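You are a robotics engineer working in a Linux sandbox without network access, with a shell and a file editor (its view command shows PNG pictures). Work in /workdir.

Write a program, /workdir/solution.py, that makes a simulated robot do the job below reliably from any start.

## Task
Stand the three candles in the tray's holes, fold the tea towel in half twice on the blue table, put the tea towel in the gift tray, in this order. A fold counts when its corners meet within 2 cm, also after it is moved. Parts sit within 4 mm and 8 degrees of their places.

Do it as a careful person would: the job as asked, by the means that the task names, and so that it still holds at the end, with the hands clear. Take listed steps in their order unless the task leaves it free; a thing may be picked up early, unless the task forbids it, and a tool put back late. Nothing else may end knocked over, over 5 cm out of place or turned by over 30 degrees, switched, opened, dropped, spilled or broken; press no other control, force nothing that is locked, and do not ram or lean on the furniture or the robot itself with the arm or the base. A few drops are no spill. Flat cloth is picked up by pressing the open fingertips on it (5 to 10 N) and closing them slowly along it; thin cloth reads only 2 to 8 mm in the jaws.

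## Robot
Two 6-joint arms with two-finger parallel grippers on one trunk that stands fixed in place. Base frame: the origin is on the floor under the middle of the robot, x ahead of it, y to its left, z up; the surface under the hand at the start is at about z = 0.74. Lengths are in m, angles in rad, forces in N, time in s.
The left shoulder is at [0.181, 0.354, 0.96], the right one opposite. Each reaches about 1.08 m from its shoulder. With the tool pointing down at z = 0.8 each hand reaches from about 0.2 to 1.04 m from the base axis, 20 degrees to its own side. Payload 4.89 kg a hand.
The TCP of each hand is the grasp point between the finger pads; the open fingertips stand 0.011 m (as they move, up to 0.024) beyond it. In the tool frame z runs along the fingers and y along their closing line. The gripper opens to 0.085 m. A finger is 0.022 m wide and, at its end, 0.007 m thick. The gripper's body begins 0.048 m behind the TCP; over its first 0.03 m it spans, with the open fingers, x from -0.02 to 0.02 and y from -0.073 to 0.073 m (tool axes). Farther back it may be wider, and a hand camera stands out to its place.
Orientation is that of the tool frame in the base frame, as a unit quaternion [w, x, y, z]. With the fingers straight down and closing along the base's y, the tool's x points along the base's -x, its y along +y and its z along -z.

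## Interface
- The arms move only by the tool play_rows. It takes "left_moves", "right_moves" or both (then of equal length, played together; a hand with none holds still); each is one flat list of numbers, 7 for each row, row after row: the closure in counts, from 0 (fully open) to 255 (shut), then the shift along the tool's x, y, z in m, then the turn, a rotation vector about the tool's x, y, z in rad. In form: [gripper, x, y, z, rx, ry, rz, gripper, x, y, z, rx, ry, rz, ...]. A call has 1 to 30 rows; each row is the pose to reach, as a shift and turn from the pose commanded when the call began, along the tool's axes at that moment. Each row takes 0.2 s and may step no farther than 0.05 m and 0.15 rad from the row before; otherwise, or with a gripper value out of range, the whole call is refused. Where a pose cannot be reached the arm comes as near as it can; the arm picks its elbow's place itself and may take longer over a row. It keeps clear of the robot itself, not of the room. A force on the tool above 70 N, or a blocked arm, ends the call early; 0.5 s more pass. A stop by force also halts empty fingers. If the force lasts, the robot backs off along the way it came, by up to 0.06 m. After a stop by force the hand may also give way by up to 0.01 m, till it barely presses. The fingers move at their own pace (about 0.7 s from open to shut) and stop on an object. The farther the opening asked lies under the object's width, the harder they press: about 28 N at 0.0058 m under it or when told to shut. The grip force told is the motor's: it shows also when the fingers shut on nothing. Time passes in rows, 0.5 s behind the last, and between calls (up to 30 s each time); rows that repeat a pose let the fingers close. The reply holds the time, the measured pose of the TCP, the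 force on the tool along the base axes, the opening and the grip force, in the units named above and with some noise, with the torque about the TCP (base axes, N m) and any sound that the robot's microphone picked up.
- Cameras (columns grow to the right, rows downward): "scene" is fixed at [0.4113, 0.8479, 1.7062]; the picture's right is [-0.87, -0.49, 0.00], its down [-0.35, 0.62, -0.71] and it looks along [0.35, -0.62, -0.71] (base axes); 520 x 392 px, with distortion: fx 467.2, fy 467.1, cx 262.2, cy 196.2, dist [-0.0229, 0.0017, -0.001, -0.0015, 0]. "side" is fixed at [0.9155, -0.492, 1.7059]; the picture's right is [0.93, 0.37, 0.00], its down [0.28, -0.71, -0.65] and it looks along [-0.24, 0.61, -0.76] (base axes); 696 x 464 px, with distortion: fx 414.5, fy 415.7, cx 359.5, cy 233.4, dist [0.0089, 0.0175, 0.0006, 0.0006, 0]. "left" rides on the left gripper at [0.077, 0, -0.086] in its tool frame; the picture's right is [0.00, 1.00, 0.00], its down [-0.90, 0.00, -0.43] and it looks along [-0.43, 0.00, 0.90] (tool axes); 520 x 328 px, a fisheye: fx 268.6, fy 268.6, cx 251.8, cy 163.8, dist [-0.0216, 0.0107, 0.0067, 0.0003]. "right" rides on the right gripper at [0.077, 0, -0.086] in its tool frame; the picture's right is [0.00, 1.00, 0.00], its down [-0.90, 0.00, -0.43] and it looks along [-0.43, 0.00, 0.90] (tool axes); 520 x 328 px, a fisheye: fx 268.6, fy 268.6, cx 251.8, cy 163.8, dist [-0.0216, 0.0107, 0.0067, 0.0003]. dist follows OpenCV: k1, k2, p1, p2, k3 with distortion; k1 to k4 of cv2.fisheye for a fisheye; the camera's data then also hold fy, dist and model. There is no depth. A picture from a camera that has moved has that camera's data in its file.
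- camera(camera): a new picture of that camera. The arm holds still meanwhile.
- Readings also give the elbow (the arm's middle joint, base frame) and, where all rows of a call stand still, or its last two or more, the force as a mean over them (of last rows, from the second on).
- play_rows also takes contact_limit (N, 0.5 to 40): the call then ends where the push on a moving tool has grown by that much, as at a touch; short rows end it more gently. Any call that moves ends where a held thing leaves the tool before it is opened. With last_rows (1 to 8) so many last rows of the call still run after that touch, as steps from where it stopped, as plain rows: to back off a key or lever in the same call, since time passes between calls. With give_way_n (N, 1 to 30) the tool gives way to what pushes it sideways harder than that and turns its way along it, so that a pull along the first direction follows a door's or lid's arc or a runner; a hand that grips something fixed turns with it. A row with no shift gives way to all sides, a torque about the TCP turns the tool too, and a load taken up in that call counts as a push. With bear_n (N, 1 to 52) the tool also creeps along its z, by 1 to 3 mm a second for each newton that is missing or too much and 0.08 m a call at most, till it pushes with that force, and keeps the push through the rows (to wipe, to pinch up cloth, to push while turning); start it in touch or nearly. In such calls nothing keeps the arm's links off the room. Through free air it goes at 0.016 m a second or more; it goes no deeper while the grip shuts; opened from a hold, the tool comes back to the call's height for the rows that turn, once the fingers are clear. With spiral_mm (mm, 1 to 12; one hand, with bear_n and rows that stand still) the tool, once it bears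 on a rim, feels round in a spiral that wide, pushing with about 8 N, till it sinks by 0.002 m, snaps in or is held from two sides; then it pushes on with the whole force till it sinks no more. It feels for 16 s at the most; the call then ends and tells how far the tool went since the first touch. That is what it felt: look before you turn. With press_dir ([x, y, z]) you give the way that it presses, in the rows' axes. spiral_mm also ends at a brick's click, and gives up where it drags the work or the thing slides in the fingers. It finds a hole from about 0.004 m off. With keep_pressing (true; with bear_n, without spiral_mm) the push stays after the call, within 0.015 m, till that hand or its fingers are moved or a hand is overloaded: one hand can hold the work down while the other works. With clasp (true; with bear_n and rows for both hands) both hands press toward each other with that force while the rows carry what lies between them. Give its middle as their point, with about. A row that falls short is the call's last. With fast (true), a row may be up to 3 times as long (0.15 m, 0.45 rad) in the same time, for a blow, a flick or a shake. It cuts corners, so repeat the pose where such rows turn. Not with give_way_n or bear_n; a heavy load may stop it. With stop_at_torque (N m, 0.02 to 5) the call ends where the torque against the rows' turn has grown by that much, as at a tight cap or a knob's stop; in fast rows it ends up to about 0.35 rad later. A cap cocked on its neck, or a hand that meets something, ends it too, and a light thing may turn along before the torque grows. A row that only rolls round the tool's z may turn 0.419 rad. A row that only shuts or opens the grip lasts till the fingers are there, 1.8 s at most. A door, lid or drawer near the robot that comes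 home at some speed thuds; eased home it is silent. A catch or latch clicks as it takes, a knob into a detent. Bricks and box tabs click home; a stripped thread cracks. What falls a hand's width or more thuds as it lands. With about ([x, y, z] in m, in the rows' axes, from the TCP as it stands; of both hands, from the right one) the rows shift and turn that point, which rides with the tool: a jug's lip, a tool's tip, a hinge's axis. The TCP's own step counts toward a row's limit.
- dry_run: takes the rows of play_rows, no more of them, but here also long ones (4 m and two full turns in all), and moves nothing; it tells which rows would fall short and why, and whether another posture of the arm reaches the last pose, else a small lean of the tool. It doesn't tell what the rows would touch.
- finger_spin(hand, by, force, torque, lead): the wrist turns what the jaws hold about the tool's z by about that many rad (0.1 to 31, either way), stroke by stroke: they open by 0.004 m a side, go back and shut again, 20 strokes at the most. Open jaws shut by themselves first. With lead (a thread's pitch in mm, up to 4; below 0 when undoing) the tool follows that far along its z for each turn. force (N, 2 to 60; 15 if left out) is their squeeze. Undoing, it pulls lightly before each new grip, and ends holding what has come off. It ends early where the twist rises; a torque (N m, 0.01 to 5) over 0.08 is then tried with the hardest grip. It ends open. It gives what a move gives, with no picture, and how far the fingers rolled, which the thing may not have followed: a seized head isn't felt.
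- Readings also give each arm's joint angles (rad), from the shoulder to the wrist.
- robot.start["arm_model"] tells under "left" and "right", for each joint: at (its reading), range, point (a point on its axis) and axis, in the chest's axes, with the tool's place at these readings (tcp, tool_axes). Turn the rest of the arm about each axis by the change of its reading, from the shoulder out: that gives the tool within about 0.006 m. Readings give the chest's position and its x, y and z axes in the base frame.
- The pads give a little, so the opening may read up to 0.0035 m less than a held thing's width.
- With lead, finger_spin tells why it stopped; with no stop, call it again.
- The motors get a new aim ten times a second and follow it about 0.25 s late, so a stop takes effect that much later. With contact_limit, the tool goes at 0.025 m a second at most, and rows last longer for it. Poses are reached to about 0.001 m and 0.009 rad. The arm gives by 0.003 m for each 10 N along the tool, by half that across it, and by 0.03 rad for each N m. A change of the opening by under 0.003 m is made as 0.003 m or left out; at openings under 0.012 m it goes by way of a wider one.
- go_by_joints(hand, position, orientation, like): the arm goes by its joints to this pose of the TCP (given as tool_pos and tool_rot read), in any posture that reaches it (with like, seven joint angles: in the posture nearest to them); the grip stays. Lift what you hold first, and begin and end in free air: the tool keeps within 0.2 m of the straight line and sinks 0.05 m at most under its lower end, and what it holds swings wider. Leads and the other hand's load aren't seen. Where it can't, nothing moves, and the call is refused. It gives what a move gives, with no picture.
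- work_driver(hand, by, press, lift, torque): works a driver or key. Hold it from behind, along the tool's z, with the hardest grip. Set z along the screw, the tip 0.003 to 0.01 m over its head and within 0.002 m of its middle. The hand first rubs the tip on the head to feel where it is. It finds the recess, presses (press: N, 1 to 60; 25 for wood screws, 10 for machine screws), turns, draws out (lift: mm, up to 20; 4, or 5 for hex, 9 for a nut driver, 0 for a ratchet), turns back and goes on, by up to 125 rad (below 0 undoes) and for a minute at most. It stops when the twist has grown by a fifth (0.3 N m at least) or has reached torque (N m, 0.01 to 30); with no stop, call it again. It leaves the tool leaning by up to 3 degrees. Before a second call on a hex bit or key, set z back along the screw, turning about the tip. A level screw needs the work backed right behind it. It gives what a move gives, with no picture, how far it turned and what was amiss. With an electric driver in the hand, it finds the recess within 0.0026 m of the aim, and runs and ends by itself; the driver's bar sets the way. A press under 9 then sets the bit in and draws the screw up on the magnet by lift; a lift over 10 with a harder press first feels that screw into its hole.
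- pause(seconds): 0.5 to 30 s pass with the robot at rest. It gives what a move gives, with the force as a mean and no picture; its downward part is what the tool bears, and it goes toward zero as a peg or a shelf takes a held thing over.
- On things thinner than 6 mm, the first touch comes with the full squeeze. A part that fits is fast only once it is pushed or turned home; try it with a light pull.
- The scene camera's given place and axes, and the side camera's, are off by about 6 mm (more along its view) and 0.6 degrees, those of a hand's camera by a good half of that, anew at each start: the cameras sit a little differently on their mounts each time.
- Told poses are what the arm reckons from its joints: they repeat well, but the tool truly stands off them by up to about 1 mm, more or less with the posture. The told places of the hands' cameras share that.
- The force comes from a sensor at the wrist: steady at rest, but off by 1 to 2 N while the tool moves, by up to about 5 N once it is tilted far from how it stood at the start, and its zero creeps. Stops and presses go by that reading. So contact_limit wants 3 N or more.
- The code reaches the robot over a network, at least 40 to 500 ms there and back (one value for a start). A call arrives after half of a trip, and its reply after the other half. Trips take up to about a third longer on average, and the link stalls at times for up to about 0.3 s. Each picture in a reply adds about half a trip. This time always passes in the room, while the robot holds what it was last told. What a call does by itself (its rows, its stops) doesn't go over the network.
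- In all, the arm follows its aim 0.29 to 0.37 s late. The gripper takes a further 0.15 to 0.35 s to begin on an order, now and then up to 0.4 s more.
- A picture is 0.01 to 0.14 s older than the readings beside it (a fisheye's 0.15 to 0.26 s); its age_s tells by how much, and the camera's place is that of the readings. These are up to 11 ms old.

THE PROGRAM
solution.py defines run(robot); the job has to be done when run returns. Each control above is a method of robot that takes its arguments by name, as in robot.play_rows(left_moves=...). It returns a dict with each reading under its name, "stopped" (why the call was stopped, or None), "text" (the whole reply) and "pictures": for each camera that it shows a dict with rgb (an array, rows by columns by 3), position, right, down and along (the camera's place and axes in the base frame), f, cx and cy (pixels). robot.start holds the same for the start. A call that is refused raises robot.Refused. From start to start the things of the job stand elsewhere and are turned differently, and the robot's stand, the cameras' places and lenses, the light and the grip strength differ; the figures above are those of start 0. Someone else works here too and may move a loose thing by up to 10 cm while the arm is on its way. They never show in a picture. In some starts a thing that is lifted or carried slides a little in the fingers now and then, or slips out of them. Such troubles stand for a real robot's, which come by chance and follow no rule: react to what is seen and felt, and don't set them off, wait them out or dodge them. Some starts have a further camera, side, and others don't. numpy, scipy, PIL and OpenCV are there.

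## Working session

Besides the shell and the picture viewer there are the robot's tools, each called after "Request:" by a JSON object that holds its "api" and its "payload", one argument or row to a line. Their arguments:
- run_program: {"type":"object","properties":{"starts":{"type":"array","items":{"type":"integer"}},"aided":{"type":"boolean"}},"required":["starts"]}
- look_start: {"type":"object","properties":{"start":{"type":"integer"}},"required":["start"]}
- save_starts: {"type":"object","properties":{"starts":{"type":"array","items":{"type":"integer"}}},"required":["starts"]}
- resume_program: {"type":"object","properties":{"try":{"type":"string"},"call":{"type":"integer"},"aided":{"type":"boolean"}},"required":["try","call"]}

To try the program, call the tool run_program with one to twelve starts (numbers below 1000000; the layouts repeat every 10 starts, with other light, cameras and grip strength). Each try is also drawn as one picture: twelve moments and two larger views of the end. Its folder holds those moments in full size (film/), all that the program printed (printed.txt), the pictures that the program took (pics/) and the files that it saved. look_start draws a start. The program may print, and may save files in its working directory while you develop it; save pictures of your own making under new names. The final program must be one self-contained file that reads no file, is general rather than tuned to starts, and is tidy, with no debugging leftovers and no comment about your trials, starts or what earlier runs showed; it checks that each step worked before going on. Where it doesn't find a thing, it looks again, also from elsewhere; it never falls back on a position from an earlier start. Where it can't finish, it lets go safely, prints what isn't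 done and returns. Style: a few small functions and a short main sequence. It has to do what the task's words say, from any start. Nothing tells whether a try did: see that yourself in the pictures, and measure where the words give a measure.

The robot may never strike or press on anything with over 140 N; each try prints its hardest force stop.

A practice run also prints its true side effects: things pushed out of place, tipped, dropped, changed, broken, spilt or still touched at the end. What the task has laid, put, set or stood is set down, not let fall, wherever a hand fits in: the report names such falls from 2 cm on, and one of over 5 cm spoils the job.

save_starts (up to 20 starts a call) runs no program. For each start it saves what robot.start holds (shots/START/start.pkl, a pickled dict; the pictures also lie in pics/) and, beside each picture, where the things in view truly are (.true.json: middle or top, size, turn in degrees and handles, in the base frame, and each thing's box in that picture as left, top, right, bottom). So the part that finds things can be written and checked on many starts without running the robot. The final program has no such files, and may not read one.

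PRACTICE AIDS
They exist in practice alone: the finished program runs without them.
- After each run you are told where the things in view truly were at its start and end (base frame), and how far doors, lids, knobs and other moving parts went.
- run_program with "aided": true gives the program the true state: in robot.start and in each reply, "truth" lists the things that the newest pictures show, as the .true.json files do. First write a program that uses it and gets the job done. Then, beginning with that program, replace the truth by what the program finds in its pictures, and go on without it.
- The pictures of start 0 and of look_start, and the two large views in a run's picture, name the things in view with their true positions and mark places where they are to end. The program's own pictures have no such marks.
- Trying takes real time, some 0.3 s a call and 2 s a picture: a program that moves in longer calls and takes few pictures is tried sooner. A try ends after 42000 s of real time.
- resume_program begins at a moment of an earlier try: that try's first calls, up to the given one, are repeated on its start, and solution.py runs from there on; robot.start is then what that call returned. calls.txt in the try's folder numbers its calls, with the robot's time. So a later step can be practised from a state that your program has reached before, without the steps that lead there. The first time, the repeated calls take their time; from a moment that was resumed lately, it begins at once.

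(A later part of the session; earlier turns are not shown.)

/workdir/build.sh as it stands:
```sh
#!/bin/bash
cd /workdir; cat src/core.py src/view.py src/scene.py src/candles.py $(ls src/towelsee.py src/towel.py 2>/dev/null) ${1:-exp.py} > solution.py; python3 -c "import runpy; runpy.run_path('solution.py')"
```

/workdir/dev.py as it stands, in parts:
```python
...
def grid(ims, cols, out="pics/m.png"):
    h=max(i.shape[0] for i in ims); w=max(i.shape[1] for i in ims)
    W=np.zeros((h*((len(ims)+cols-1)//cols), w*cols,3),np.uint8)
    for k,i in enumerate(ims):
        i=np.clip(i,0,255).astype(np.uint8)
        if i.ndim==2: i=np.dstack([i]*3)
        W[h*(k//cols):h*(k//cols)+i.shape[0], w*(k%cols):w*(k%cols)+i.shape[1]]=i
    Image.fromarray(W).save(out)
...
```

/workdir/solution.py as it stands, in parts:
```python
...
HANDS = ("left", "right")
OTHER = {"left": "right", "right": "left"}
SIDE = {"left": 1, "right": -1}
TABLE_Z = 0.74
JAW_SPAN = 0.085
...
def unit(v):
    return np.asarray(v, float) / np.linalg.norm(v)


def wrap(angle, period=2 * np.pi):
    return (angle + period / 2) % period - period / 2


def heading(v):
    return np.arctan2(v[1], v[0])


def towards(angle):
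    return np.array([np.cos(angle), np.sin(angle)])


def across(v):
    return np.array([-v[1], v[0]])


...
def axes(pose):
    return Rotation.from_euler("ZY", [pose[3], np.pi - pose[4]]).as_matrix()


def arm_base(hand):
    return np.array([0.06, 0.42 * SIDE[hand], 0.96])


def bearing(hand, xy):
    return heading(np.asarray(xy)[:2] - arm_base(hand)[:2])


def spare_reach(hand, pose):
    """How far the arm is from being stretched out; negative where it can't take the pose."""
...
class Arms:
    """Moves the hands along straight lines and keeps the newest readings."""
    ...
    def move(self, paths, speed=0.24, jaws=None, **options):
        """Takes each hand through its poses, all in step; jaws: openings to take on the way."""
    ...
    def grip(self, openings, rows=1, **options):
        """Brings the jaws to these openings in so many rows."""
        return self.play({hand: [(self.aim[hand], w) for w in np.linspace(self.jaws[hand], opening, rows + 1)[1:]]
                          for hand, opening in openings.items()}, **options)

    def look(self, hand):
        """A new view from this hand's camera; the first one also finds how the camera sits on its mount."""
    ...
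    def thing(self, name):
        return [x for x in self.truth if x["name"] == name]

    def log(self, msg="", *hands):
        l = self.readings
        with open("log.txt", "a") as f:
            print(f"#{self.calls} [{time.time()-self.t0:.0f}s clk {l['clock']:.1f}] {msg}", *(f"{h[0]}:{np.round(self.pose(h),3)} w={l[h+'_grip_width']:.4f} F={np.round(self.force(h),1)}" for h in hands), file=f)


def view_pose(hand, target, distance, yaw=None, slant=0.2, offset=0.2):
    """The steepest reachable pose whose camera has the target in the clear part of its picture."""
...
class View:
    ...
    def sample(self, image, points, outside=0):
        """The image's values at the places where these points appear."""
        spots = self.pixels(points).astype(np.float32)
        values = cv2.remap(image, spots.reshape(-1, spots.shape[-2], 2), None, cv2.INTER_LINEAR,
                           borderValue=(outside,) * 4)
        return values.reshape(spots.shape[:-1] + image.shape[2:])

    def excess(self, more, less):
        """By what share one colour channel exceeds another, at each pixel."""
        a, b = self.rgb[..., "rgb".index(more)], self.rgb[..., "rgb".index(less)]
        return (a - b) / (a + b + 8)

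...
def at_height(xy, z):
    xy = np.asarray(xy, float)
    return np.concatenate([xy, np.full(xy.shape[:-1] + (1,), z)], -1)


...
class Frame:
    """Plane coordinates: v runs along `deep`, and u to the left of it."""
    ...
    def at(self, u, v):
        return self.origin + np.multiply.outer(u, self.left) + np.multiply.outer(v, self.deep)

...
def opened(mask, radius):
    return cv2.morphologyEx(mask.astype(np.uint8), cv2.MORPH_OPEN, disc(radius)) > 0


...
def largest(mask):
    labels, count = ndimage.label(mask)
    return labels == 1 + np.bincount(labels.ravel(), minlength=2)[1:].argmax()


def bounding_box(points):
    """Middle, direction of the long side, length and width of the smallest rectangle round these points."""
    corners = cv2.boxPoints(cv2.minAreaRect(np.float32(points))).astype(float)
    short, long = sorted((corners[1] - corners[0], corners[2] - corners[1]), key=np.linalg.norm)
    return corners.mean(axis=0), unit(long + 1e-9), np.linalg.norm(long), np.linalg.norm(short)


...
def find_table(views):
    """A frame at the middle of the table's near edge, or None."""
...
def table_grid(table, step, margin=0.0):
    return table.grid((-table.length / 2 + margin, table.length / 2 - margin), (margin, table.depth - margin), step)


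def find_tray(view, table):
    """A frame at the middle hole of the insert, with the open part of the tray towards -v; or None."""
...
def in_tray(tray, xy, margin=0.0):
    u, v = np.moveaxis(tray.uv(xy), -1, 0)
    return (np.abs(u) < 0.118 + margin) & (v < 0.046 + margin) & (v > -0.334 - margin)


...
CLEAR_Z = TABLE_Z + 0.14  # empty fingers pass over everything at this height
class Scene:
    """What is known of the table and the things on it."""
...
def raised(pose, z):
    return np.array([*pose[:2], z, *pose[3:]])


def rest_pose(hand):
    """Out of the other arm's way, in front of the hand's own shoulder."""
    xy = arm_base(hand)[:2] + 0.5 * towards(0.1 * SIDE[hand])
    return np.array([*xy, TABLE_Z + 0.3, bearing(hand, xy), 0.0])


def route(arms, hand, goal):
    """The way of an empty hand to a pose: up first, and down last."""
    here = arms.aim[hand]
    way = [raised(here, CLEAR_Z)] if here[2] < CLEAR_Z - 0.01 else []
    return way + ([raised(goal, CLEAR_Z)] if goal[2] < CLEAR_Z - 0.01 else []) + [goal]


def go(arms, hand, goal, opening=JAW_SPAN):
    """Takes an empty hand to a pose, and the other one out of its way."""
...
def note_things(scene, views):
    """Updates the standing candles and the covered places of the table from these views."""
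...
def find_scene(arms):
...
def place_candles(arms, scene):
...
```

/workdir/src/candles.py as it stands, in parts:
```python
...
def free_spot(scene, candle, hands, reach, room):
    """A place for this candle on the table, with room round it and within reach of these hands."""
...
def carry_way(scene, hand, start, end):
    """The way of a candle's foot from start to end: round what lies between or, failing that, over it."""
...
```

```bash
cd /workdir && cat > src/towelsee.py <<'E'


TOWEL_LENGTH, TOWEL_WIDTH = 0.5, 0.32


class Cloth:
    """The towel as it shows from above, put together from the clearest of the views at each place."""

    STEP = 0.002

    def __init__(self, scene, views, z=TABLE_Z + 0.002):
        self.grid = table_grid(scene.table, self.STEP, 0.012)
        points = at_height(self.grid, z)
        sharpness = np.array([view.sample(view.clear, points) / np.sum((points - view.position) ** 2, axis=-1)
                              for view in views])
        best = sharpness.argmax(axis=0)
        self.seen = sharpness.max(axis=0) > 0.5
        self.rgb = np.choose(best[..., None], [view.sample(view.rgb, points) for view in views])
        self.warmth = np.choose(best, [view.sample(view.excess("r", "b"), points) for view in views])
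        self.red = np.choose(best, [view.sample(view.excess("r", "g"), points) for view in views])
        bare = np.median(self.warmth[self.seen & (self.warmth < -0.08)])
        covered = self.seen & (self.warmth > 0.4 * bare) & ~in_tray(scene.tray, self.grid, 0.025)
        self.mask = ndimage.binary_fill_holes(largest(opened(covered, 1)))
        self.points = self.grid[self.mask]

    def inward(self, corner):
        near = self.points[np.linalg.norm(self.points - corner, axis=1) < 0.05]
        return unit((near if len(near) > 20 else self.points).mean(axis=0) - corner)
E
cat > src/towel.py <<'E'


FINGER = 0.0245  # the shut fingertips beyond the grasp point
CLOTH_Z = TABLE_Z + 0.001


def tip_pose(point, yaw, tilt):
    """The pose that has the lowest edge of the shut fingertips at this point."""
    pose = np.array([*point, yaw, tilt])
    pose[:3] -= FINGER * axes(pose)[:, 2] - [0, 0, 0.011 * abs(np.sin(tilt))]
    return pose


def tip_of(pose):
    return 2 * pose[:3] - tip_pose(pose[:3], *pose[3:])[:3]


def reach_tip(hand, point, yaw=None, tilt=0.0):
    """The reachable pose with the fingertips at this point that is nearest to this yaw and tilt, or None."""
    outwards = bearing(hand, point)
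    turn = 0.0 if yaw is None else wrap(yaw - outwards)
    most = 0.56 if point[2] < TABLE_Z + 0.08 else 1.11
    for share in (1, 0.75, 0.5, 0.25, 0) if turn else (0,):
        for lean in np.arange(tilt, most, 0.05):
            pose = tip_pose(point, outwards + share * turn, lean)
            if spare_reach(hand, pose) > 0.012:
                return pose
    return None


def reach_margin(hand, xy, height=0.0):
    """Roughly how much farther out the fingertips could go at this height above the table."""
    limit = np.interp(height, [0, 0.1, 0.35, 0.62], [1.02, 1.06, 1.06, 0.95])
    radius = np.linalg.norm(xy - arm_base(hand)[:2], axis=-1)
    return np.minimum(limit - radius, radius - 0.36)


def table_margin(scene, xy):
    """How far these points are from the table's edges, the tray and the things at the back."""
    u, v = np.moveaxis(scene.table.uv(xy), -1, 0)
    edges = np.minimum(scene.table.length / 2 - np.abs(u), np.minimum(v, scene.table.depth - v)) - 0.012
    u, v = np.moveaxis(scene.tray.uv(xy), -1, 0)
    tray = np.maximum(np.abs(u) - 0.118, np.abs(v + 0.144) - 0.19) - 0.05
    return np.minimum(np.minimum(edges, tray), scene.fixtures.query(xy)[0] - 0.03)


def placements(scene, turns):
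    """Middles and directions that cover the table."""
    middles = table_grid(scene.table, 0.02, 0.1).reshape(-1, 2)
    return np.repeat(middles, len(turns), axis=0), np.tile(towards(scene.table.yaw + turns).T, (len(middles), 1))


def find_work_frame(scene):
    """Where the towel is best laid out: its long sides along u, and each end within reach of one hand."""
    middle, deep = placements(scene, np.radians(np.arange(-90, 91, 7.5)))
    left = deep[:, ::-1] * [-1, 1]
    outline = [middle + u * left + v * deep for u in np.linspace(-0.25, 0.25, 5) for v in (-0.17, 0, 0.17)]
    room = np.min([table_margin(scene, points) for points in outline], axis=0)
    reach = np.min([reach_margin(hand, middle + 0.23 * SIDE[hand] * left + v * deep) for hand in HANDS for v in (-0.15, 0.15)], axis=0)
    askew = 1 - deep[:, 0]
    best = np.argmax(2 * np.minimum(room, 0.035) + np.minimum(reach, 0.13) + 5 * np.minimum(np.minimum(room, reach), 0) - 0.02 * askew)
    scene.dev = room[best], reach[best]  # dev
    return Frame(middle[best], deep[best])


def find_lane(scene, hands):
    """For one of these hands, where to lay the hanging towel out at full length: the hand, start and end."""
    middle, way = placements(scene, np.radians(np.arange(0, 360, 15)))
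    start, end, side = middle - 0.31 * way, middle + 0.31 * way, way[:, ::-1] * [-1, 1]
    outline = [start, end] + [middle - back * way + d * side for back in (0, 0.2) for d in (-0.12, 0.12)]
    room = np.min([table_margin(scene, points) for points in outline], axis=0)
    both = np.max([np.minimum(reach_margin("left", a), reach_margin("right", b)) for a, b in ((start, end), (end, start))], axis=0)
    reach = np.array([np.min([reach_margin(hand, start, 0.62), reach_margin(hand, end), both], axis=0) for hand in hands])
    score = np.minimum(room, 0.06) + np.minimum(reach, 0.12) + 5 * np.minimum(np.minimum(room, reach), 0) + 0.02 * np.abs(way @ scene.work.left)
    which, best = np.unravel_index(score.argmax(), score.shape)
    scene.dev = room[best], reach[which, best]  # dev
    return hands[which], start[best], end[best]


def holds_cloth(arms, hand):
    return 0.0009 < arms.width(hand) < 0.03


def pinch(arms, hand, pose, opening=0.04, rows=3, press=0.0015):
    """Presses the open fingertips on the cloth under this pose and shuts them along it."""
    arms.move({hand: route(arms, hand, raised(pose, pose[2] + 0.02))}, jaws={hand: opening})
    arms.move({hand: [raised(pose, pose[2] - 0.008)]}, contact_limit=4)
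    arms.log(f"touch tip {tip_of(arms.pose(hand))}", hand)  # dev
    arms.move({hand: [raised(arms.aim[hand], arms.aim[hand][2] - press)]})
    arms.log("pressed", hand)  # dev
    arms.grip({hand: 0.0}, rows)
    arms.log(f"pinched rows {rows} opening {opening}", hand)  # dev
    return holds_cloth(arms, hand)


def lead(arms, ways, yaws=None, speed=0.24, **options):
    """Takes the fingertips through these points: (x, y, height above the table)."""
    paths = {hand: [reach_tip(hand, np.add(point, [0, 0, CLOTH_Z]), (yaws or {}).get(hand)) for point in way]
             for hand, way in ways.items()}
    if any(pose is None for path in paths.values() for pose in path):
        arms.log(f"UNREACHABLE {ways}")  # dev
        paths = {hand: [tip_pose(np.add(point, [0, 0, CLOTH_Z]), bearing(hand, point), 0.55) if pose is None else pose for pose, point in zip(paths[hand], ways[hand])] for hand in paths}
    return arms.move(paths, speed, **options)


def release(arms, hands, opening=0.04):
    arms.grip(dict.fromkeys(hands, opening))
    arms.move({hand: [raised(arms.aim[hand], arms.aim[hand][2] + 0.06)] for hand in hands})
E
cat > exp.py <<'E'


def true_corners(arms):
    t = arms.thing("tea towel")
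    return np.array(t[0]["own_corners"]) if t else None


def towel_views(arms, scene, tag, middle=None):
    arms.tag = tag
    w = scene.work
    m = w.origin if middle is None else middle
    poses = {}
    for hand in HANDS:
        target = at_height(m + 0.19 * SIDE[hand] * (w.left if abs(w.deep[0]) > 0.8 else np.array([0, 1.0])), TABLE_Z)
        poses[hand] = view_pose(hand, target, 0.56, w.yaw if abs(w.deep[0]) > 0.8 else 0.0, 0.15, 0.2)
        if poses[hand] is None:
            poses[hand] = view_pose(hand, target, 0.6, None, 0.15, 0.2)
    arms.move({hand: route(arms, hand, pose) for hand, pose in poses.items()}, jaws=dict.fromkeys(HANDS, JAW_SPAN))
    views = [arms.look(hand) for hand in HANDS]
    t = arms.thing("tea towel")
    arms.log(f"== {tag}: " + (f"{t[0]['own_corners']} open {t[0]['lies_open']} top {t[0]['top_z']}" if t else "unseen"))
    return Cloth(scene, views), true_corners(arms)


def side_look(arms):
    arms.robot.camera(camera="scene")
    arms.calls += 1


def trail(arms, scene, point, V):
    hands = [h for h in HANDS if reach_margin(h, point) > 0.01] or [max(HANDS, key=lambda h: reach_margin(h, point))]
    hand, start, end = find_lane(scene, hands)
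    arms.log(f"lane {hand} {scene.table.uv(start)} {scene.table.uv(end)} {scene.dev}")
    pose = reach_tip(hand, [*point, CLOTH_Z])
    go(arms, hand, raised(pose, CLEAR_Z), 0.04)
    if not pinch(arms, hand, pose, rows=V["rows"]):
        arms.log("EMPTY")
    arms.move({OTHER[hand]: [rest_pose(OTHER[hand])]})
    lead(arms, {hand: [(*point, 0.1), (*(start + 0.3 * (point - start)), 0.45), (*start, 0.62)]})
    arms.log("hung", hand)
    lead(arms, {hand: [(*(start + 0.45 * (end - start)), 0.3), (*(start + 0.88 * (end - start)), 0.03), (*end, 0.004)]})
    arms.log("laid", hand)
    release(arms, [hand])


def spread(arms, scene, a, b, span, V):
    w = scene.work
    spots = max(({"left": a, "right": b}, {"left": b, "right": a}), key=lambda s: (s["left"] - s["right"]) @ (w.left + [0, 1]))
    poses = {h: reach_tip(h, [*spots[h], CLOTH_Z]) for h in HANDS}
    if any(p is None for p in poses.values()):
        arms.log(f"CANT REACH {spots}")
        return
    arms.move({h: route(arms, h, raised(poses[h], poses[h][2] + 0.05)) for h in HANDS}, jaws=dict.fromkeys(HANDS, 0.04))
    for h in HANDS:
        pinch(arms, h, poses[h], rows=V["rows"])
    gap = min(np.linalg.norm(a - b), span - 0.1)
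    sign = V["way"]
    v0, v1 = -0.15 * sign, 0.15 * sign
    lead(arms, {h: [(*(spots[h] + 0.015 * unit(spots[OTHER[h]] - spots[h])), 0.08), (*w.at(SIDE[h] * gap / 2, 0.5 * v0), 0.36)] for h in HANDS})
    arms.log("lifted", *HANDS)
    stop = lead(arms, {h: [(*w.at(SIDE[h] * span / 2, 0.5 * v0), 0.36)] for h in HANDS}, contact_limit=3)
    gap = np.linalg.norm(tip_of(arms.pose("left")) - tip_of(arms.pose("right")))
    arms.log(f"taut {gap:.3f} {stop}", *HANDS)
    side_look(arms)
    gap -= 0.008
    lead(arms, {h: [(*w.at(SIDE[h] * gap / 2, v), z) for v, z in ((v0 - 0.02 * sign, 0.35), (0, 0.17), (v1 - 0.04 * sign, 0.025), (v1, V["drop"]))] for h in HANDS})
    arms.log("laid", *HANDS)
    release(arms, HANDS)


def run(robot):
    arms = Arms(robot)
    k = int(abs(robot.start["pictures"]["scene"]["position"][0]) * 1e4)
    V = dict(rows=(1, 3, 3)[k % 3], way=(-1, 1)[k // 3 % 2], drop=(0.004, 0.0)[k // 6 % 2], tilt=(0, 0.45)[k // 12 % 2], edge=k // 24 % 2)
    scene = find_scene(arms)
    arms.log(f"variant {V} table {scene.table.origin} {scene.table.yaw:.3f} candles {scene.candles}")
    back = scene.clutter[scene.table.uv(scene.clutter)[:, 1] > 0.53]
    done = place_candles(arms, scene)
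    arms.log(f"CANDLES {done}")
    scene.fixtures = spatial.KDTree(np.vstack([back, (9, 9)]))
    scene.work = w = find_work_frame(scene)
    arms.log(f"work {scene.table.uv(w.origin)} {w.yaw - scene.table.yaw:.2f} {scene.dev}")
    pickle.dump(dict(table=vars(scene.table), tray=vars(scene.tray), work=vars(w), back=back), open("scene.pkl", "wb"))
    cloth, c = towel_views(arms, scene, "heap")
    rim = ndimage.distance_transform_edt(cloth.mask)[cloth.mask] * cloth.STEP
    depth = [rim[np.linalg.norm(cloth.points - p[:2], axis=1).argmin()] + p[2] - CLOTH_Z + 5 * max(0, 0.02 - max(reach_margin(h, p[:2]) for h in HANDS)) for p in c]
    i = int(np.argmin(depth))
    inset = lambda p, d=0.028: p[:2] + d * cloth.inward(p[:2])
    trail(arms, scene, inset(c[i]), V)
    cloth, c = towel_views(arms, scene, "trailed")
    i = int(np.argmax([np.linalg.norm(c[j] - c[j + 2]) for j in (0, 1)]))
    spread(arms, scene, inset(c[i]), inset(c[i + 2]), 0.58, V)
    cloth, c = towel_views(arms, scene, "diagonal")
    i = int(np.argmax([np.linalg.norm(c[j] - c[j - 1]) * (0.5 + 0.5 * (min(max(reach_margin(h, c[m][:2]) for h in HANDS) for m in (j, j - 1)) > 0)) for j in range(4)]))
    spread(arms, scene, inset(c[i]), inset(c[i - 1]), 0.49, V)
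    cloth, c = towel_views(arms, scene, "flat")
    # first fold: the free long edge onto the other one
    uv = w.uv(c)
    order = np.argsort(uv[:, 1] * V["way"])
    src = dict(zip(("right", "left"), sorted(order[:2], key=lambda j: uv[j, 0])))
    dst = dict(zip(("right", "left"), sorted(order[2:], key=lambda j: uv[j, 0])))
    ways = {}
    for h in HANDS:
        a, b = c[src[h], :2], c[dst[h], :2]
        d, inw = unit(b - a), -SIDE[h] * w.left
        ways[h] = a + 0.012 * d + 0.028 * inw, b - 0.012 * d + 0.028 * inw
    way = V["way"]
    def fold_pose(h, point, phase):
        return reach_tip(h, np.add(point, [0, 0, CLOTH_Z]), w.yaw, V["tilt"] * way * phase)
    poses = {h: fold_pose(h, (*ways[h][0], 0), 1) for h in HANDS}
    arms.move({h: route(arms, h, raised(poses[h], poses[h][2] + 0.05)) for h in HANDS}, jaws=dict.fromkeys(HANDS, 0.04))
    for h in HANDS:
        pinch(arms, h, poses[h], rows=V["rows"])
    arc = [(0.04, 0.035), (0.25, 0.1), (0.5, 0.125), (0.75, 0.085), (0.95, 0.025), (1, 0.003 + V["drop"])]
    arms.move({h: [fold_pose(h, (*(ways[h][0] + s * (ways[h][1] - ways[h][0]) - 0.012 * SIDE[h] * w.left * (s < 1)), z), 1 - 2 * s) for s, z in arc] for h in HANDS}, 0.16)
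    arms.log("folded", *HANDS)
    arms.tag = "fold1 held"
    arms.look("right")
    release(arms, HANDS)
    cloth, c = towel_views(arms, scene, "fold1")
    arms.log(f"GAP1 {[round(np.linalg.norm(c[src[h]] - c[dst[h]]), 3) for h in HANDS]}")
    # second fold: one end of the strip onto the other
    mid, along, length, width = bounding_box(cloth.points)
    along = along * np.sign(along @ w.left)
    arms.log(f"strip {length:.3f} {width:.3f}")
    inner = 0.012 if V["edge"] else 0.028
    a, b = mid - (length / 2 - inner) * along, mid + (length / 2 - inner) * along
    hand = max(HANDS, key=lambda h: min(reach_margin(h, a), reach_margin(h, b)))
    yaw = heading(across(along))
    yaw = bearing(hand, mid) + wrap(yaw - bearing(hand, mid), np.pi)
    pose = reach_tip(hand, [*a, CLOTH_Z], yaw)
    go(arms, hand, raised(pose, CLEAR_Z), 0.05)
    pinch(arms, hand, pose, 0.05, V["rows"])
    arc = [(0.03, 0.04), (0.25, 0.15), (0.5, 0.19), (0.75, 0.13), (0.95, 0.03), (1, 0.006 + V["drop"])]
    lead(arms, {hand: [(*(a + s * (b - a)), z) for s, z in arc[:3]]}, {hand: yaw}, 0.16)
    side_look(arms)
    lead(arms, {hand: [(*(a + s * (b - a)), z) for s, z in arc[3:]]}, {hand: yaw}, 0.16)
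    release(arms, [hand])
    cloth, c = towel_views(arms, scene, "fold2")
    arms.log(f"GAP2 {spatial.distance.pdist(c).round(3)}")
    # lifting the folded towel by a wide pinch in its middle
    mid, along, length, width = bounding_box(cloth.points)
    pose = reach_tip("right", [*mid, CLOTH_Z])
    if pose is not None:
        go(arms, "right", raised(pose, CLEAR_Z), 0.08)
        pinch(arms, "right", pose, 0.08, 5, 0.003)
        lead(arms, {"right": [(*mid, 0.16)]})
        side_look(arms)
        arms.log("lifted", "right")
E
./build.sh && cat > t2.py <<'E'
exec(open('solution.py').read())
exec(open('dev.py').read())
import time
for s in (20,21,22,23,24,26,27):
    es=views(f'007_start{s}'); vs=[e['view'] for e in es[:2]]
    T=find_table(vs); tray=[t for v in vs if (t:=find_tray(v,T))][-1]
    sc=Scene(T,tray); note_things(sc,vs)
    back=sc.clutter[T.uv(sc.clutter)[:,1]>0.53]; sc.fixtures=spatial.KDTree(np.vstack([back,(9,9)]))
    t=time.time(); sc.work=w=find_work_frame(sc); t1=time.time()-t
    print(s,len(back),'work',T.uv(w.origin),round(np.degrees(w.yaw-T.yaw)),np.round(sc.dev,3),round(t1,2))
    for hs in (['left'],['right']):
        h,a,b=find_lane(sc,hs); print('   ',h,T.uv(a),T.uv(b),np.round(sc.dev,3), reach_tip(h,[*a,CLOTH_Z+.62]))
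    if len(sc.candles):
        c=sc.candles[0]; r=free_spot(sc,c,HANDS,.9,.07); t=time.time(); way=carry_way(sc,'right',r,tray.at(-.074,0)); print('   relay',T.uv(r),way[:,2].round(2),round(time.time()-t,2))
E
python3 t2.py
```

```text
20 445 work [0.1048 0.2   ] 0 [0.018 0.006] 0.18
    left [0.5148 0.2   ] [-0.1052  0.2   ] [0.068 0.131] [0.814  0.6383 1.3874 0.2819 0.6   ]
    right [0.1148 0.12  ] [-0.5052  0.12  ] [-0.02  -0.006] [0.7342 0.227  1.3827 0.7648 1.05  ]
   relay [0.0748 0.08  ] [0.76 0.76 0.76 0.76 0.76 0.76 0.76 0.76 0.78 0.8  0.8  0.8  0.8  0.8
 0.8  0.8  0.8  0.8  0.8  0.8 ] 0.01
21 487 work [0.0689 0.32  ] 82 [0.038 0.062] 0.26
    left [0.4589 0.12  ] [-0.1611  0.12  ] [-0.012 -0.024] None
    right [0.2639 0.0715] [-0.0461  0.6085] [0.06  0.115] [ 0.6938 -0.221   1.3877  0.3043  0.3   ]
   relay [0.3089 0.08  ] [0.76 0.76 0.76 0.83 0.85 0.85 0.85 0.85 0.85 0.83 0.76 0.76 0.76 0.76
 0.76 0.76 0.76 0.76 0.76 0.76 0.76 0.76 0.76 0.76 0.76 0.76 0.76 0.78
 0.8  0.8  0.8  0.8  0.8  0.8  0.8  0.8  0.8  0.8 ] 0.02
22 566 work [0.1325 0.22  ] 0 [0.038 0.082] 0.18
    left [0.5425 0.2   ] [-0.0775  0.2   ] [0.068 0.129] [0.7705 0.5138 1.3878 0.1312 0.4   ]
    right [-0.156  0.335] [0.381 0.025] [0.013 0.063] [ 0.8973 -0.1884  1.3854  0.2699  0.85  ]
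   relay [0.2125 0.14  ] [0.76 0.83 0.85 0.85 0.85 0.85 0.85 0.85 0.85 0.85 0.85 0.83 0.8  0.8
 0.8  0.8  0.8  0.8  0.8  0.8  0.8 ] 0.01
23 474 work [0.1286 0.24  ] -7 [0.027 0.063] 0.17
    left [0.5081 0.2802] [-0.0908  0.1198] [0.072 0.136] [0.8454 0.5735 1.3874 0.1929 0.6   ]
    right [-0.1598  0.335 ] [0.3771 0.025 ] [ 0.009 -0.001] [ 0.9006 -0.0984  1.3842  0.3653  0.95  ]
   relay [-0.0514  0.24  ] [0.76 0.76 0.76 0.78 0.8  0.8  0.8  0.8  0.8  0.8  0.8  0.8 ] 0.02
24 482 work [0.1075 0.2   ] 0 [0.018 0.012] 0.16
    left [0.6175 0.16  ] [-0.0025  0.16  ] [0.023 0.122] [0.8265 0.592  1.3874 0.2207 0.6   ]
    right [0.1175 0.12  ] [-0.5025  0.12  ] [-0.019  0.048] [0.7849 0.0845 1.3854 0.608  0.85  ]
   relay [0.1175 0.1   ] [0.76 0.76 0.76 0.76 0.76 0.76 0.76 0.76 0.76 0.76 0.78 0.8  0.8  0.8
 0.8  0.8  0.8  0.8  0.8  0.8  0.8  0.8  0.8  0.8  0.8 ] 0.01
26 476 work [0.1249 0.22  ] 0 [0.038 0.108] 0.17
    left [0.5244 0.2802] [-0.0745  0.1198] [0.072 0.131] [ 0.8496  0.401   1.3874 -0.0241  0.6   ]
    right [-0.1436  0.335 ] [0.3934 0.025 ] [0.013 0.083] [ 0.8975 -0.2705  1.3864  0.1766  0.75  ]
   relay [0.2949 0.15  ] [0.76 0.76 0.76 0.83 0.85 0.85 0.85 0.85 0.85 0.85 0.85 0.85 0.85 0.83
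 0.78 0.8  0.8  0.8  0.8  0.8  0.8  0.8  0.8 ] 0.01
27 600 work [0.1343 0.22  ] 0 [0.038 0.052] 0.2
    left [0.5137 0.2602] [-0.0852  0.0998] [0.052 0.13 ] [0.8654 0.4302 1.3872 0.0127 0.65  ]
    right [-0.1542  0.335 ] [0.3828 0.025 ] [0.011 0.029] [ 0.943  -0.2406  1.3842  0.2005  0.95  ]
   relay [0.2543 0.11  ] [0.76 0.83 0.85 0.85 0.85 0.85 0.85 0.85 0.85 0.85 0.83 0.76 0.76 0.78
 0.8  0.8  0.8  0.8  0.8  0.8  0.8  0.8  0.8  0.8 ] 0.01
```

Request:
{"api": "run_program", "payload": {
  "starts": [30,31,32,33,34,35,36,37,38,39],
  "aided": true
}}

```text
start 30: the program crashed; ended at 334 s after 147 calls; force stops 0; side effects: none; picture: runs/008_start30/film.png
truly, at the start (base frame, m): amber candle middle [0.885, 0.536, 0.775], turned 33.0 degrees; amber candle middle [0.749, 0.362, 0.775], turned -16.0 degrees; amber candle middle [0.906, 0.397, 0.775], turned 48.0 degrees; tea towel middle [0.901, 0.202, 0.765], its own corners [[1.019, 0.278, 0.741], [0.942, 0.158, 0.741], [0.789, 0.153, 0.741], [0.863, 0.262, 0.792]], 23% lying open; blue table top [0.98, 0.12, 0.74], turned -90.0 degrees; gift tray top [0.825, -0.215, 0.745], turned -90.0 degrees; gift tray middle [0.865, -0.215, 0.76], turned -90.0 degrees
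truly, at the end (base frame, m): amber candle middle [1.069, -0.363, 0.78], turned -38.0 degrees; amber candle middle [1.035, -0.508, 0.78], turned -70.0 degrees; amber candle middle [1.053, -0.436, 0.78], turned -15.0 degrees; tea towel middle [0.922, 0.339, 0.758], its own corners [[0.685, 0.35, 0.742], [0.845, 0.293, 0.75], [0.991, 0.314, 0.753], [0.94, 0.371, 0.741]], 22% lying open; blue table top [0.98, 0.12, 0.74], turned -90.0 degrees; gift tray top [0.873, -0.393, 0.745], turned -103.0 degrees
Traceback (most recent call last):
  File "solution.py", line 1000, in run
    arms.move({h: route(arms, h, raised(poses[h], poses[h][2] + 0.05)) for h in HANDS}, jaws=dict.fromkeys(HANDS, 0.04))
                                                  ~~~~~~~~^^^
TypeError: 'NoneType' object is not subscriptable

start 31: the program crashed; ended at 154 s after 81 calls; force stops 0; side effects: none; picture: runs/008_start31/film.png
truly, at the start (base frame, m): amber candle middle [0.776, -0.135, 0.775], turned -27.0 degrees; amber candle middle [0.883, -0.255, 0.775], turned -168.0 degrees; amber candle middle [0.828, -0.33, 0.775], turned 164.0 degrees; tea towel middle [0.634, -0.41, 0.765], its own corners [[0.774, -0.461, 0.741], [0.638, -0.466, 0.741], [0.543, -0.347, 0.746], [0.672, -0.269, 0.741]], 25% lying open; blue table top [0.707, -0.608, 0.74], turned -135.0 degrees; gift tray top [0.361, -0.735, 0.745], turned -135.0 degrees; gift tray middle [0.389, -0.764, 0.76], turned -135.0 degrees
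truly, at the end (base frame, m): amber candle middle [0.438, -0.919, 0.78], turned -102.0 degrees; amber candle middle [0.545, -0.815, 0.78], turned 142.0 degrees; amber candle middle [0.493, -0.866, 0.78], turned 111.0 degrees; tea towel middle [0.568, -0.645, 0.753], its own corners [[0.691, -0.858, 0.741], [0.481, -0.595, 0.741], [0.55, -0.582, 0.741], [0.62, -0.759, 0.741]], 28% lying open; blue table top [0.707, -0.608, 0.74], turned -135.0 degrees; gift tray top [0.361, -0.736, 0.745], turned -135.0 degrees
Traceback (most recent call last):
  File "solution.py", line 1000, in run
    arms.move({h: route(arms, h, raised(poses[h], poses[h][2] + 0.05)) for h in HANDS}, jaws=dict.fromkeys(HANDS, 0.04))
                                                  ~~~~~~~~^^^
TypeError: 'NoneType' object is not subscriptable

start 32: the program ran to its end; ended at 278 s after 154 calls; force stops 0; side effects: gift towel is still touched; picture: runs/008_start32/film.png
truly, at the start (base frame, m): amber candle middle [0.776, 0.403, 0.775], turned -129.0 degrees; amber candle middle [0.91, 0.201, 0.775], turned -69.0 degrees; amber candle middle [0.666, 0.258, 0.775], turned 165.0 degrees; tea towel middle [0.846, 0.015, 0.764], its own corners [[0.977, 0.08, 0.741], [0.869, -0.035, 0.741], [0.717, -0.025, 0.741], [0.857, 0.107, 0.764]], 23% lying open; blue table top [0.93, -0.03, 0.74], turned -90.0 degrees; gift tray top [0.775, -0.365, 0.745], turned -90.0 degrees; gift tray middle [0.815, -0.365, 0.76], turned -90.0 degrees
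truly, at the end (base frame, m): amber candle middle [0.958, -0.291, 0.78], turned 176.0 degrees; amber candle middle [0.96, -0.365, 0.78], turned -113.0 degrees; amber candle middle [0.961, -0.44, 0.78], turned 116.0 degrees; tea towel middle [0.717, 0.162, 0.864], its own corners [[0.794, 0.175, 0.807], [0.747, 0.14, 0.853], [0.702, 0.217, 0.783], [0.652, 0.155, 0.872]], 12% lying open; blue table top [0.93, -0.03, 0.74], turned -90.0 degrees; gift tray top [0.775, -0.365, 0.745], turned -90.0 degrees

start 33: the program ran to its end; ended at 323 s after 164 calls; force stops 0; side effects: gift towel is still touched; picture: runs/008_start33/film.png
truly, at the start (base frame, m): amber candle middle [0.85, 0.51, 0.775], turned -94.0 degrees; amber candle middle [0.977, 0.351, 0.775], turned 175.0 degrees; amber candle middle [0.702, 0.506, 0.775], turned 164.0 degrees; tea towel middle [0.73, 0.155, 0.764], its own corners [[0.851, 0.257, 0.741], [0.782, 0.121, 0.741], [0.623, 0.076, 0.741], [0.681, 0.262, 0.751]], 27% lying open; blue table top [0.93, 0.07, 0.74], turned -90.0 degrees; gift tray top [0.775, -0.265, 0.745], turned -90.0 degrees
truly, at the end (base frame, m): amber candle middle [0.961, -0.182, 0.78], turned -141.0 degrees; amber candle middle [0.962, -0.256, 0.78], turned 128.0 degrees; amber candle middle [0.961, -0.331, 0.78], turned 102.0 degrees; tea towel middle [0.666, 0.327, 0.897], its own corners [[0.681, 0.254, 0.887], [0.731, 0.4, 0.869], [0.774, 0.345, 0.806], [0.696, 0.407, 0.823]], 11% lying open; blue table top [0.93, 0.07, 0.74], turned -90.0 degrees; gift tray top [0.777, -0.256, 0.745], turned -90.0 degrees

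start 34: the program ran to its end; ended at 300 s after 145 calls; force stops 0; side effects: none; picture: runs/008_start34/film.png
truly, at the start (base frame, m): amber candle middle [0.827, 0.371, 0.775], turned -161.0 degrees; amber candle middle [0.921, 0.363, 0.775], turned -11.0 degrees; amber candle middle [0.768, 0.184, 0.775], turned -103.0 degrees; tea towel middle [0.946, 0.028, 0.765], its own corners [[1.045, 0.14, 0.741], [0.991, 0.003, 0.741], [0.846, -0.046, 0.741], [0.916, 0.082, 0.798]], 22% lying open; blue table top [1.03, -0.03, 0.74], turned -90.0 degrees; gift tray top [0.875, -0.365, 0.745], turned -90.0 degrees
truly, at the end (base frame, m): amber candle middle [1.059, -0.366, 0.78], turned 145.0 degrees; amber candle middle [1.06, -0.292, 0.78], turned -60.0 degrees; amber candle middle [1.061, -0.439, 0.78], turned -145.0 degrees; tea towel middle [1.005, 0.132, 0.753], its own corners [[1.047, 0.259, 0.761], [1.015, 0.203, 0.743], [0.954, 0.136, 0.759], [0.88, 0.172, 0.741]], 22% lying open; blue table top [1.03, -0.03, 0.74], turned -90.0 degrees; gift tray top [0.875, -0.365, 0.745], turned -90.0 degrees

start 35: the program ran to its end; ended at 334 s after 168 calls; force stops 1, the hardest at 76 N; side effects: gift towel is still touched; picture: runs/008_start35/film.png
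truly, at the start (base frame, m): amber candle middle [0.794, 0.244, 0.775], turned 112.0 degrees; amber candle middle [0.681, 0.401, 0.775], turned 148.0 degrees; amber candle middle [0.9, 0.286, 0.775], turned -167.0 degrees; tea towel middle [0.816, 0.042, 0.763], its own corners [[0.943, 0.12, 0.741], [0.861, -0.001, 0.741], [0.704, -0.03, 0.741], [0.783, 0.123, 0.758]], 23% lying open; blue table top [0.93, -0.03, 0.74], turned -90.0 degrees; gift tray top [0.775, -0.365, 0.745], turned -90.0 degrees; gift tray middle [0.815, -0.365, 0.76], turned -90.0 degrees
truly, at the end (base frame, m): amber candle middle [0.963, -0.434, 0.78], turned 64.0 degrees; amber candle middle [0.963, -0.363, 0.78], turned 89.0 degrees; amber candle middle [0.964, -0.288, 0.78], turned 158.0 degrees; tea towel middle [0.847, -0.116, 0.865], its own corners [[0.929, -0.084, 0.818], [0.848, -0.109, 0.944], [0.818, -0.079, 0.741], [0.903, -0.044, 0.79]], 10% lying open; blue table top [0.93, -0.03, 0.74], turned -90.0 degrees; gift tray top [0.779, -0.359, 0.745], turned -91.0 degrees; gift tray middle [0.819, -0.36, 0.76], turned -91.0 degrees

start 36: the program ran to its end; ended at 304 s after 154 calls; force stops 0; side effects: gift towel is still touched; picture: runs/008_start36/film.png
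truly, at the start (base frame, m): amber candle middle [0.86, 0.249, 0.775], turned -47.0 degrees; amber candle middle [0.982, 0.296, 0.775], turned 72.0 degrees; amber candle middle [0.778, 0.225, 0.775], turned -70.0 degrees; tea towel middle [0.774, -0.097, 0.763], its own corners [[0.892, -0.006, 0.741], [0.829, -0.137, 0.741], [0.655, -0.161, 0.741], [0.755, -0.02, 0.774]], 24% lying open; blue table top [0.93, -0.13, 0.74], turned -90.0 degrees; gift tray top [0.775, -0.465, 0.745], turned -90.0 degrees
truly, at the end (base frame, m): amber candle middle [0.958, -0.466, 0.78], turned -101.0 degrees; amber candle middle [0.961, -0.391, 0.78], turned 22.0 degrees; amber candle middle [0.961, -0.539, 0.78], turned -120.0 degrees; tea towel middle [0.678, 0.146, 0.827], its own corners [[0.62, 0.158, 0.839], [0.655, 0.227, 0.742], [0.703, 0.237, 0.741], [0.657, 0.126, 0.843]], 10% lying open; blue table top [0.93, -0.13, 0.74], turned -90.0 degrees; gift tray top [0.775, -0.465, 0.745], turned -90.0 degrees

start 37: the program crashed; ended at 341 s after 186 calls; force stops 0; side effects: gift candle on the floor; picture: runs/008_start37/film.png
truly, at the start (base frame, m): amber candle middle [0.839, 0.218, 0.775], turned 136.0 degrees; amber candle middle [0.713, 0.261, 0.775], turned 138.0 degrees; amber candle middle [0.827, 0.315, 0.775], turned -84.0 degrees; tea towel middle [0.836, 0.011, 0.764], its own corners [[0.957, 0.085, 0.741], [0.861, -0.041, 0.741], [0.731, -0.012, 0.741], [0.823, 0.061, 0.79]], 23% lying open; blue table top [0.98, -0.08, 0.74], turned -90.0 degrees; gift tray top [0.825, -0.415, 0.745], turned -90.0 degrees
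truly, at the end (base frame, m): amber candle middle [1.01, -0.415, 0.78], turned 97.0 degrees; amber candle middle [1.011, -0.488, 0.78], turned 88.0 degrees; amber candle middle [0.427, 0.034, 0.022], turned 49.0 degrees; tea towel middle [0.87, 0.272, 0.752], its own corners [[1.019, 0.121, 0.756], [0.715, 0.294, 0.762], [0.953, 0.262, 0.749], [0.861, 0.298, 0.744]], 30% lying open; blue table top [0.98, -0.08, 0.74], turned -90.0 degrees; gift tray top [0.826, -0.415, 0.745], turned -90.0 degrees
Traceback (most recent call last):
  File "solution.py", line 1000, in run
    arms.move({h: route(arms, h, raised(poses[h], poses[h][2] + 0.05)) for h in HANDS}, jaws=dict.fromkeys(HANDS, 0.04))
                                                  ~~~~~~~~^^^
TypeError: 'NoneType' object is not subscriptable

start 38: the program crashed; ended at 224 s after 109 calls; force stops 0; side effects: none; picture: runs/008_start38/film.png
truly, at the start (base frame, m): amber candle middle [0.828, 0.578, 0.775], turned 94.0 degrees; amber candle middle [0.913, 0.55, 0.775], turned 41.0 degrees; amber candle middle [0.778, 0.491, 0.775], turned 105.0 degrees; tea towel middle [0.855, 0.067, 0.762], its own corners [[0.979, 0.164, 0.741], [0.894, 0.04, 0.741], [0.728, 0.017, 0.741], [0.807, 0.142, 0.768]], 23% lying open; blue table top [0.98, 0.07, 0.74], turned -90.0 degrees; gift tray top [0.825, -0.265, 0.745], turned -90.0 degrees; gift tray middle [0.865, -0.265, 0.76], turned -90.0 degrees
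truly, at the end (base frame, m): amber candle middle [1.009, -0.264, 0.78], turned 30.0 degrees; amber candle middle [1.008, -0.19, 0.78], turned -18.0 degrees; amber candle middle [1.008, -0.338, 0.78], turned 42.0 degrees; tea towel middle [0.833, 0.434, 0.754], its own corners [[0.999, 0.27, 0.749], [0.82, 0.523, 0.754], [0.797, 0.531, 0.741], [0.762, 0.446, 0.741]], 35% lying open; blue table top [0.98, 0.07, 0.74], turned -90.0 degrees; gift tray top [0.825, -0.265, 0.745], turned -90.0 degrees
Traceback (most recent call last):
  File "solution.py", line 1000, in run
    arms.move({h: route(arms, h, raised(poses[h], poses[h][2] + 0.05)) for h in HANDS}, jaws=dict.fromkeys(HANDS, 0.04))
                                                  ~~~~~~~~^^^
TypeError: 'NoneType' object is not subscriptable

start 39: the program ran to its end; ended at 351 s after 153 calls; force stops 0; side effects: gift towel is still touched; picture: runs/008_start39/film.png
truly, at the start (base frame, m): amber candle middle [0.64, 0.277, 0.775], turned 176.0 degrees; amber candle middle [1.046, 0.446, 0.775], turned -91.0 degrees; amber candle middle [0.898, 0.38, 0.775], turned 147.0 degrees; tea towel middle [0.75, 0.09, 0.763], its own corners [[0.891, 0.159, 0.741], [0.775, 0.043, 0.741], [0.642, 0.102, 0.741], [0.65, 0.223, 0.741]], 27% lying open; blue table top [0.93, 0.07, 0.74], turned -90.0 degrees; gift tray top [0.775, -0.265, 0.745], turned -90.0 degrees
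truly, at the end (base frame, m): amber candle middle [0.959, -0.339, 0.78], turned 130.0 degrees; amber candle middle [0.96, -0.191, 0.78], turned -136.0 degrees; amber candle middle [0.961, -0.265, 0.78], turned 102.0 degrees; tea towel middle [0.797, 0.153, 0.818], its own corners [[0.859, 0.013, 0.745], [0.877, 0.143, 0.741], [0.813, 0.316, 0.741], [0.802, 0.032, 0.752]], 20% lying open; blue table top [0.93, 0.07, 0.74], turned -90.0 degrees; gift tray top [0.775, -0.265, 0.745], turned -90.0 degrees; gift tray middle [0.815, -0.265, 0.76], turned -90.0 degrees
```

```bash
cd /workdir; sed -n '/CANDLES/,$p' runs/008_start36/log.txt | cut -c1-210 | head -60; head -1 runs/008_start36/log.txt | cut -c1-120
```

```text
#63 [420s clk 119.9] CANDLES True
#63 [420s clk 119.9] work [0.13 0.22] 0.00 (np.float64(0.037999999999999895), np.float64(0.10888799506099867))
#66 [431s clk 123.2] == heap: [[0.892, -0.006, 0.741], [0.829, -0.137, 0.741], [0.655, -0.161, 0.741], [0.755, -0.02, 0.774]] open 0.24 top 0.818
#66 [431s clk 123.2] lane left [0.5294 0.2802] [-0.0694  0.1198] (np.float64(0.07208890084531179), np.float64(0.13296363238602316))
#70 [473s clk 133.2] touch tip [ 0.8713 -0.0247  0.7399] l:[ 0.87  -0.024  0.765 -0.506  0.044] w=0.0401 F=[-0.9  0.1  2. ]
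#71 [485s clk 134.4] pressed l:[ 0.87  -0.024  0.765 -0.506  0.047] w=0.0401 F=[-0.8  0.4  3.5]
#72 [520s clk 136.2] pinched rows 1 opening 0.04 l:[ 0.87  -0.024  0.766 -0.503  0.05 ] w=0.0024 F=[ 0.  -0.1  6.2]
#74 [588s clk 141.9] hung l:[ 0.845  0.405  1.385 -0.014  0.595] w=0.0024 F=[-0.3 -0.1 -0.1]
#75 [634s clk 146.6] laid l:[ 0.701 -0.196  0.77  -0.764  0.004] w=0.0024 F=[0.2 1.4 0.9]
#78 [665s clk 151.9] SHORT 0.521  l:[ 0.701 -0.196  0.863 -0.766  0.006] w=0.0852 F=[-0.3  0.1  0.6]
#78 [665s clk 151.9] SHORT 0.146  r:[ 0.688 -0.292  1.141 -0.036 -0.004] w=0.0847 F=[-0.1  0.   0.6]
#80 [669s clk 151.9] == trailed: [[0.733, -0.224, 0.756], [0.845, 0.233, 0.761], [0.843, 0.264, 0.741], [0.617, 0.064, 0.746]] open 0.43 top 0.766
#81 [675s clk 154.7] SHORT 0.480  l:[ 0.701 -0.196  0.866 -0.769  0.006] w=0.0396 F=[-0.9 -0.1  0.2]
#81 [675s clk 154.7] SHORT 0.340  r:[ 0.688 -0.292  1.141 -0.036 -0.002] w=0.0401 F=[-0.5  0.1  0.6]
#83 [699s clk 160.3] touch tip [0.8163 0.2679 0.7404] l:[ 0.816  0.268  0.765 -0.194  0.003] w=0.0396 F=[-0.5  0.6  2.2]
#84 [708s clk 161.4] pressed l:[ 0.816  0.268  0.765 -0.196 -0.002] w=0.0396 F=[-0.6  0.4  4.6]
#85 [726s clk 163.1] pinched rows 1 opening 0.04 l:[ 0.816  0.267  0.766 -0.196  0.002] w=0.0000 F=[-0.9 -1.2  6.2]
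#87 [780s clk 167.8] touch tip [ 0.7209 -0.1983  0.7401] r:[ 0.721 -0.198  0.765  0.317  0.002] w=0.0401 F=[-0.5 -0.2  2.1]
#88 [793s clk 168.9] pressed r:[ 0.721 -0.198  0.764  0.317  0.002] w=0.0403 F=[-0.9 -0.7  4.7]
#89 [814s clk 170.8] pinched rows 1 opening 0.04 r:[ 0.721 -0.198  0.766  0.315  0.003] w=0.0019 F=[-0.4  2.   7.9]
#90 [844s clk 173.6] lifted l:[ 0.874  0.244  1.126 -0.217  0.099] w=0.0000 F=[-0.3 -0.1  0.1] r:[ 0.873 -0.231  1.123  0.232  0.096] w=0.0019 F=[-0.7  0.2  0.6]
#91 [874s clk 176.7] taut 0.580 None l:[ 0.872  0.296  1.127 -0.152  0.096] w=0.0000 F=[0.3 0.  0.4] r:[ 0.873 -0.285  1.126  0.167  0.099] w=0.0019 F=[-0.8  0.3 -0.2]
#93 [918s clk 180.6] laid l:[ 0.649  0.29   0.77  -0.21   0.004] w=0.0000 F=[0.3 0.5 0.2] r:[ 0.65  -0.28   0.77   0.231  0.004] w=0.0019 F=[1.1 0.4 2.7]
#98 [957s clk 186.7] == diagonal: [[0.616, -0.279, 0.767], [0.851, -0.058, 0.745], [0.831, 0.013, 0.741], [0.881, -0.264, 0.742]] open 0.33 top 0.787
#101 [989s clk 194.7] touch tip [ 0.875  -0.0725  0.7408] l:[ 0.872 -0.071  0.767 -0.546  0.15 ] w=0.0396 F=[0.  0.2 2.6]
#102 [1000s clk 195.8] pressed l:[ 0.872 -0.071  0.766 -0.546  0.15 ] w=0.0401 F=[-0.1  0.6  4.1]
#103 [1022s clk 198.3] pinched rows 1 opening 0.04 l:[ 0.872 -0.071  0.767 -0.547  0.148] w=0.0017 F=[ 0.2 -0.7  5.5]
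#105 [1061s clk 202.3] touch tip [ 0.6407 -0.293   0.7413] r:[ 0.641 -0.293  0.766  0.216 -0.   ] w=0.0401 F=[-0.5  0.6  2.4]
#106 [1072s clk 203.4] pressed r:[ 0.64  -0.293  0.765  0.218  0.002] w=0.0401 F=[0.  0.7 4.7]
#107 [1154s clk 209.4] pinched rows 1 opening 0.04 r:[ 0.641 -0.293  0.767  0.212  0.008] w=0.0031 F=[ 0.1 -0.7  8.3]
#108 [1194s clk 212.3] lifted l:[ 0.871  0.168  1.127 -0.303  0.197] w=0.0017 F=[-0.5 -0.2 -0.5] r:[ 0.872 -0.156  1.121  0.317  0.187] w=0.0031 F=[-0.5 -0.5  0. ]
#109 [1237s clk 215.9] taut 0.437 stopped in row 2 (right hand): the force on the tool changed by as much as was asked; the commanded pose now lies on the row's line, as far along as the tool got l:[ 0.872  0.2
#111 [1280s clk 219.9] laid l:[ 0.65   0.221  0.769 -0.325  0.002] w=0.0017 F=[ 0.8 -0.4  0.6] r:[ 0.652 -0.211  0.769  0.338  0.001] w=0.0029 F=[-0.1  1.3  1.3]
#116 [1330s clk 226.0] == flat: [[0.611, -0.175, 0.746], [0.635, 0.233, 0.743], [0.876, 0.226, 0.741], [0.881, -0.229, 0.753]] open 0.77 top 0.769
#119 [1362s clk 233.8] touch tip [0.8637 0.1979 0.7392] l:[ 0.87   0.198  0.766 -0.002 -0.253] w=0.0396 F=[-0.5  0.   2.3]
#120 [1375s clk 234.9] pressed l:[ 0.87   0.198  0.766 -0.001 -0.253] w=0.0401 F=[-1.1  0.   4.4]
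#121 [1395s clk 236.8] pinched rows 1 opening 0.04 l:[ 0.87   0.198  0.767  0.001 -0.249] w=0.0019 F=[-0.4  0.3  6.5]
#123 [1448s clk 240.8] touch tip [ 0.8699 -0.1985  0.7396] r:[ 0.876 -0.198  0.766 -0.002 -0.249] w=0.0403 F=[-0.3  1.1  2.1]
#124 [1464s clk 241.9] pressed r:[ 0.876 -0.198  0.766 -0.002 -0.249] w=0.0403 F=[-0.9  1.   3.8]
#125 [1501s clk 244.7] pinched rows 1 opening 0.04 r:[ 0.876 -0.199  0.768 -0.005 -0.251] w=0.0029 F=[-0.1  0.4  7.3]
#126 [1558s clk 248.7] folded l:[ 0.637  0.205  0.775 -0.006  0.454] w=0.0019 F=[-0.1 -0.3  2. ] r:[ 0.612 -0.149  0.771  0.004  0.456] w=0.0019 F=[-0.4 -0.3  2.5]
#132 [1641s clk 255.0] == fold1: [[0.598, -0.185, 0.748], [0.642, 0.247, 0.741], [0.7, 0.231, 0.747], [0.628, -0.173, 0.772]] open 0.3 top 0.786
#132 [1641s clk 255.0] GAP1 [np.float64(0.06), np.float64(0.04)]
#132 [1641s clk 255.0] strip 0.470 0.143
#136 [1706s clk 265.4] touch tip [ 0.6694 -0.1955  0.7388] l:[ 0.669 -0.196  0.763 -0.04   0.006] w=0.0504 F=[0.1 0.4 2.2]
#137 [1722s clk 266.5] pressed l:[ 0.669 -0.196  0.763 -0.04   0.006] w=0.0504 F=[-0.3  0.3  3.8]
#138 [1769s clk 269.0] pinched rows 1 opening 0.05 l:[ 0.67  -0.196  0.767 -0.044  0.008] w=0.0048 F=[-0.8  2.6 10.1]
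#146 [1994s clk 285.5] == fold2: [[0.612, 0.225, 0.773], [0.642, 0.229, 0.742], [0.695, 0.247, 0.741], [0.67, 0.207, 0.745]] open 0.16 top 0.79
#146 [1995s clk 285.5] GAP2 [0.043 0.092 0.067 0.056 0.036 0.047]
#150 [2049s clk 295.6] touch tip [0.6872 0.1457 0.7375] r:[ 0.687  0.146  0.762  0.732 -0.001] w=0.0809 F=[-0.8  0.1  2.6]
#151 [2067s clk 296.7] pressed r:[0.687 0.146 0.761 0.732 0.001] w=0.0809 F=[-1.4 -0.4  6.2]
#152 [2174s clk 302.0] SHORT 0.009  r:[0.689 0.148 0.77  0.738 0.007] w=0.0055 F=[-0.5  1.3 20.9]
#152 [2174s clk 302.0] pinched rows 5 opening 0.08 r:[0.689 0.148 0.77  0.738 0.007] w=0.0055 F=[-0.5  1.3 20.9]
#153 [2212s clk 303.8] SHORT 0.012  r:[ 0.687  0.145  0.914  0.735 -0.009] w=0.0053 F=[-0.3  0.7 -0.3]
#154 [2219s clk 303.8] lifted r:[ 0.687  0.145  0.914  0.735 -0.009] w=0.0053 F=[-0.3  0.7 -0.3]
#3 [13s clk 2.2] variant {'rows': 1, 'way': -1, 'drop': 0.004, 'tilt': 0.45, 'edge': 0} table [ 0.58  -0.125] -0.000 can
```

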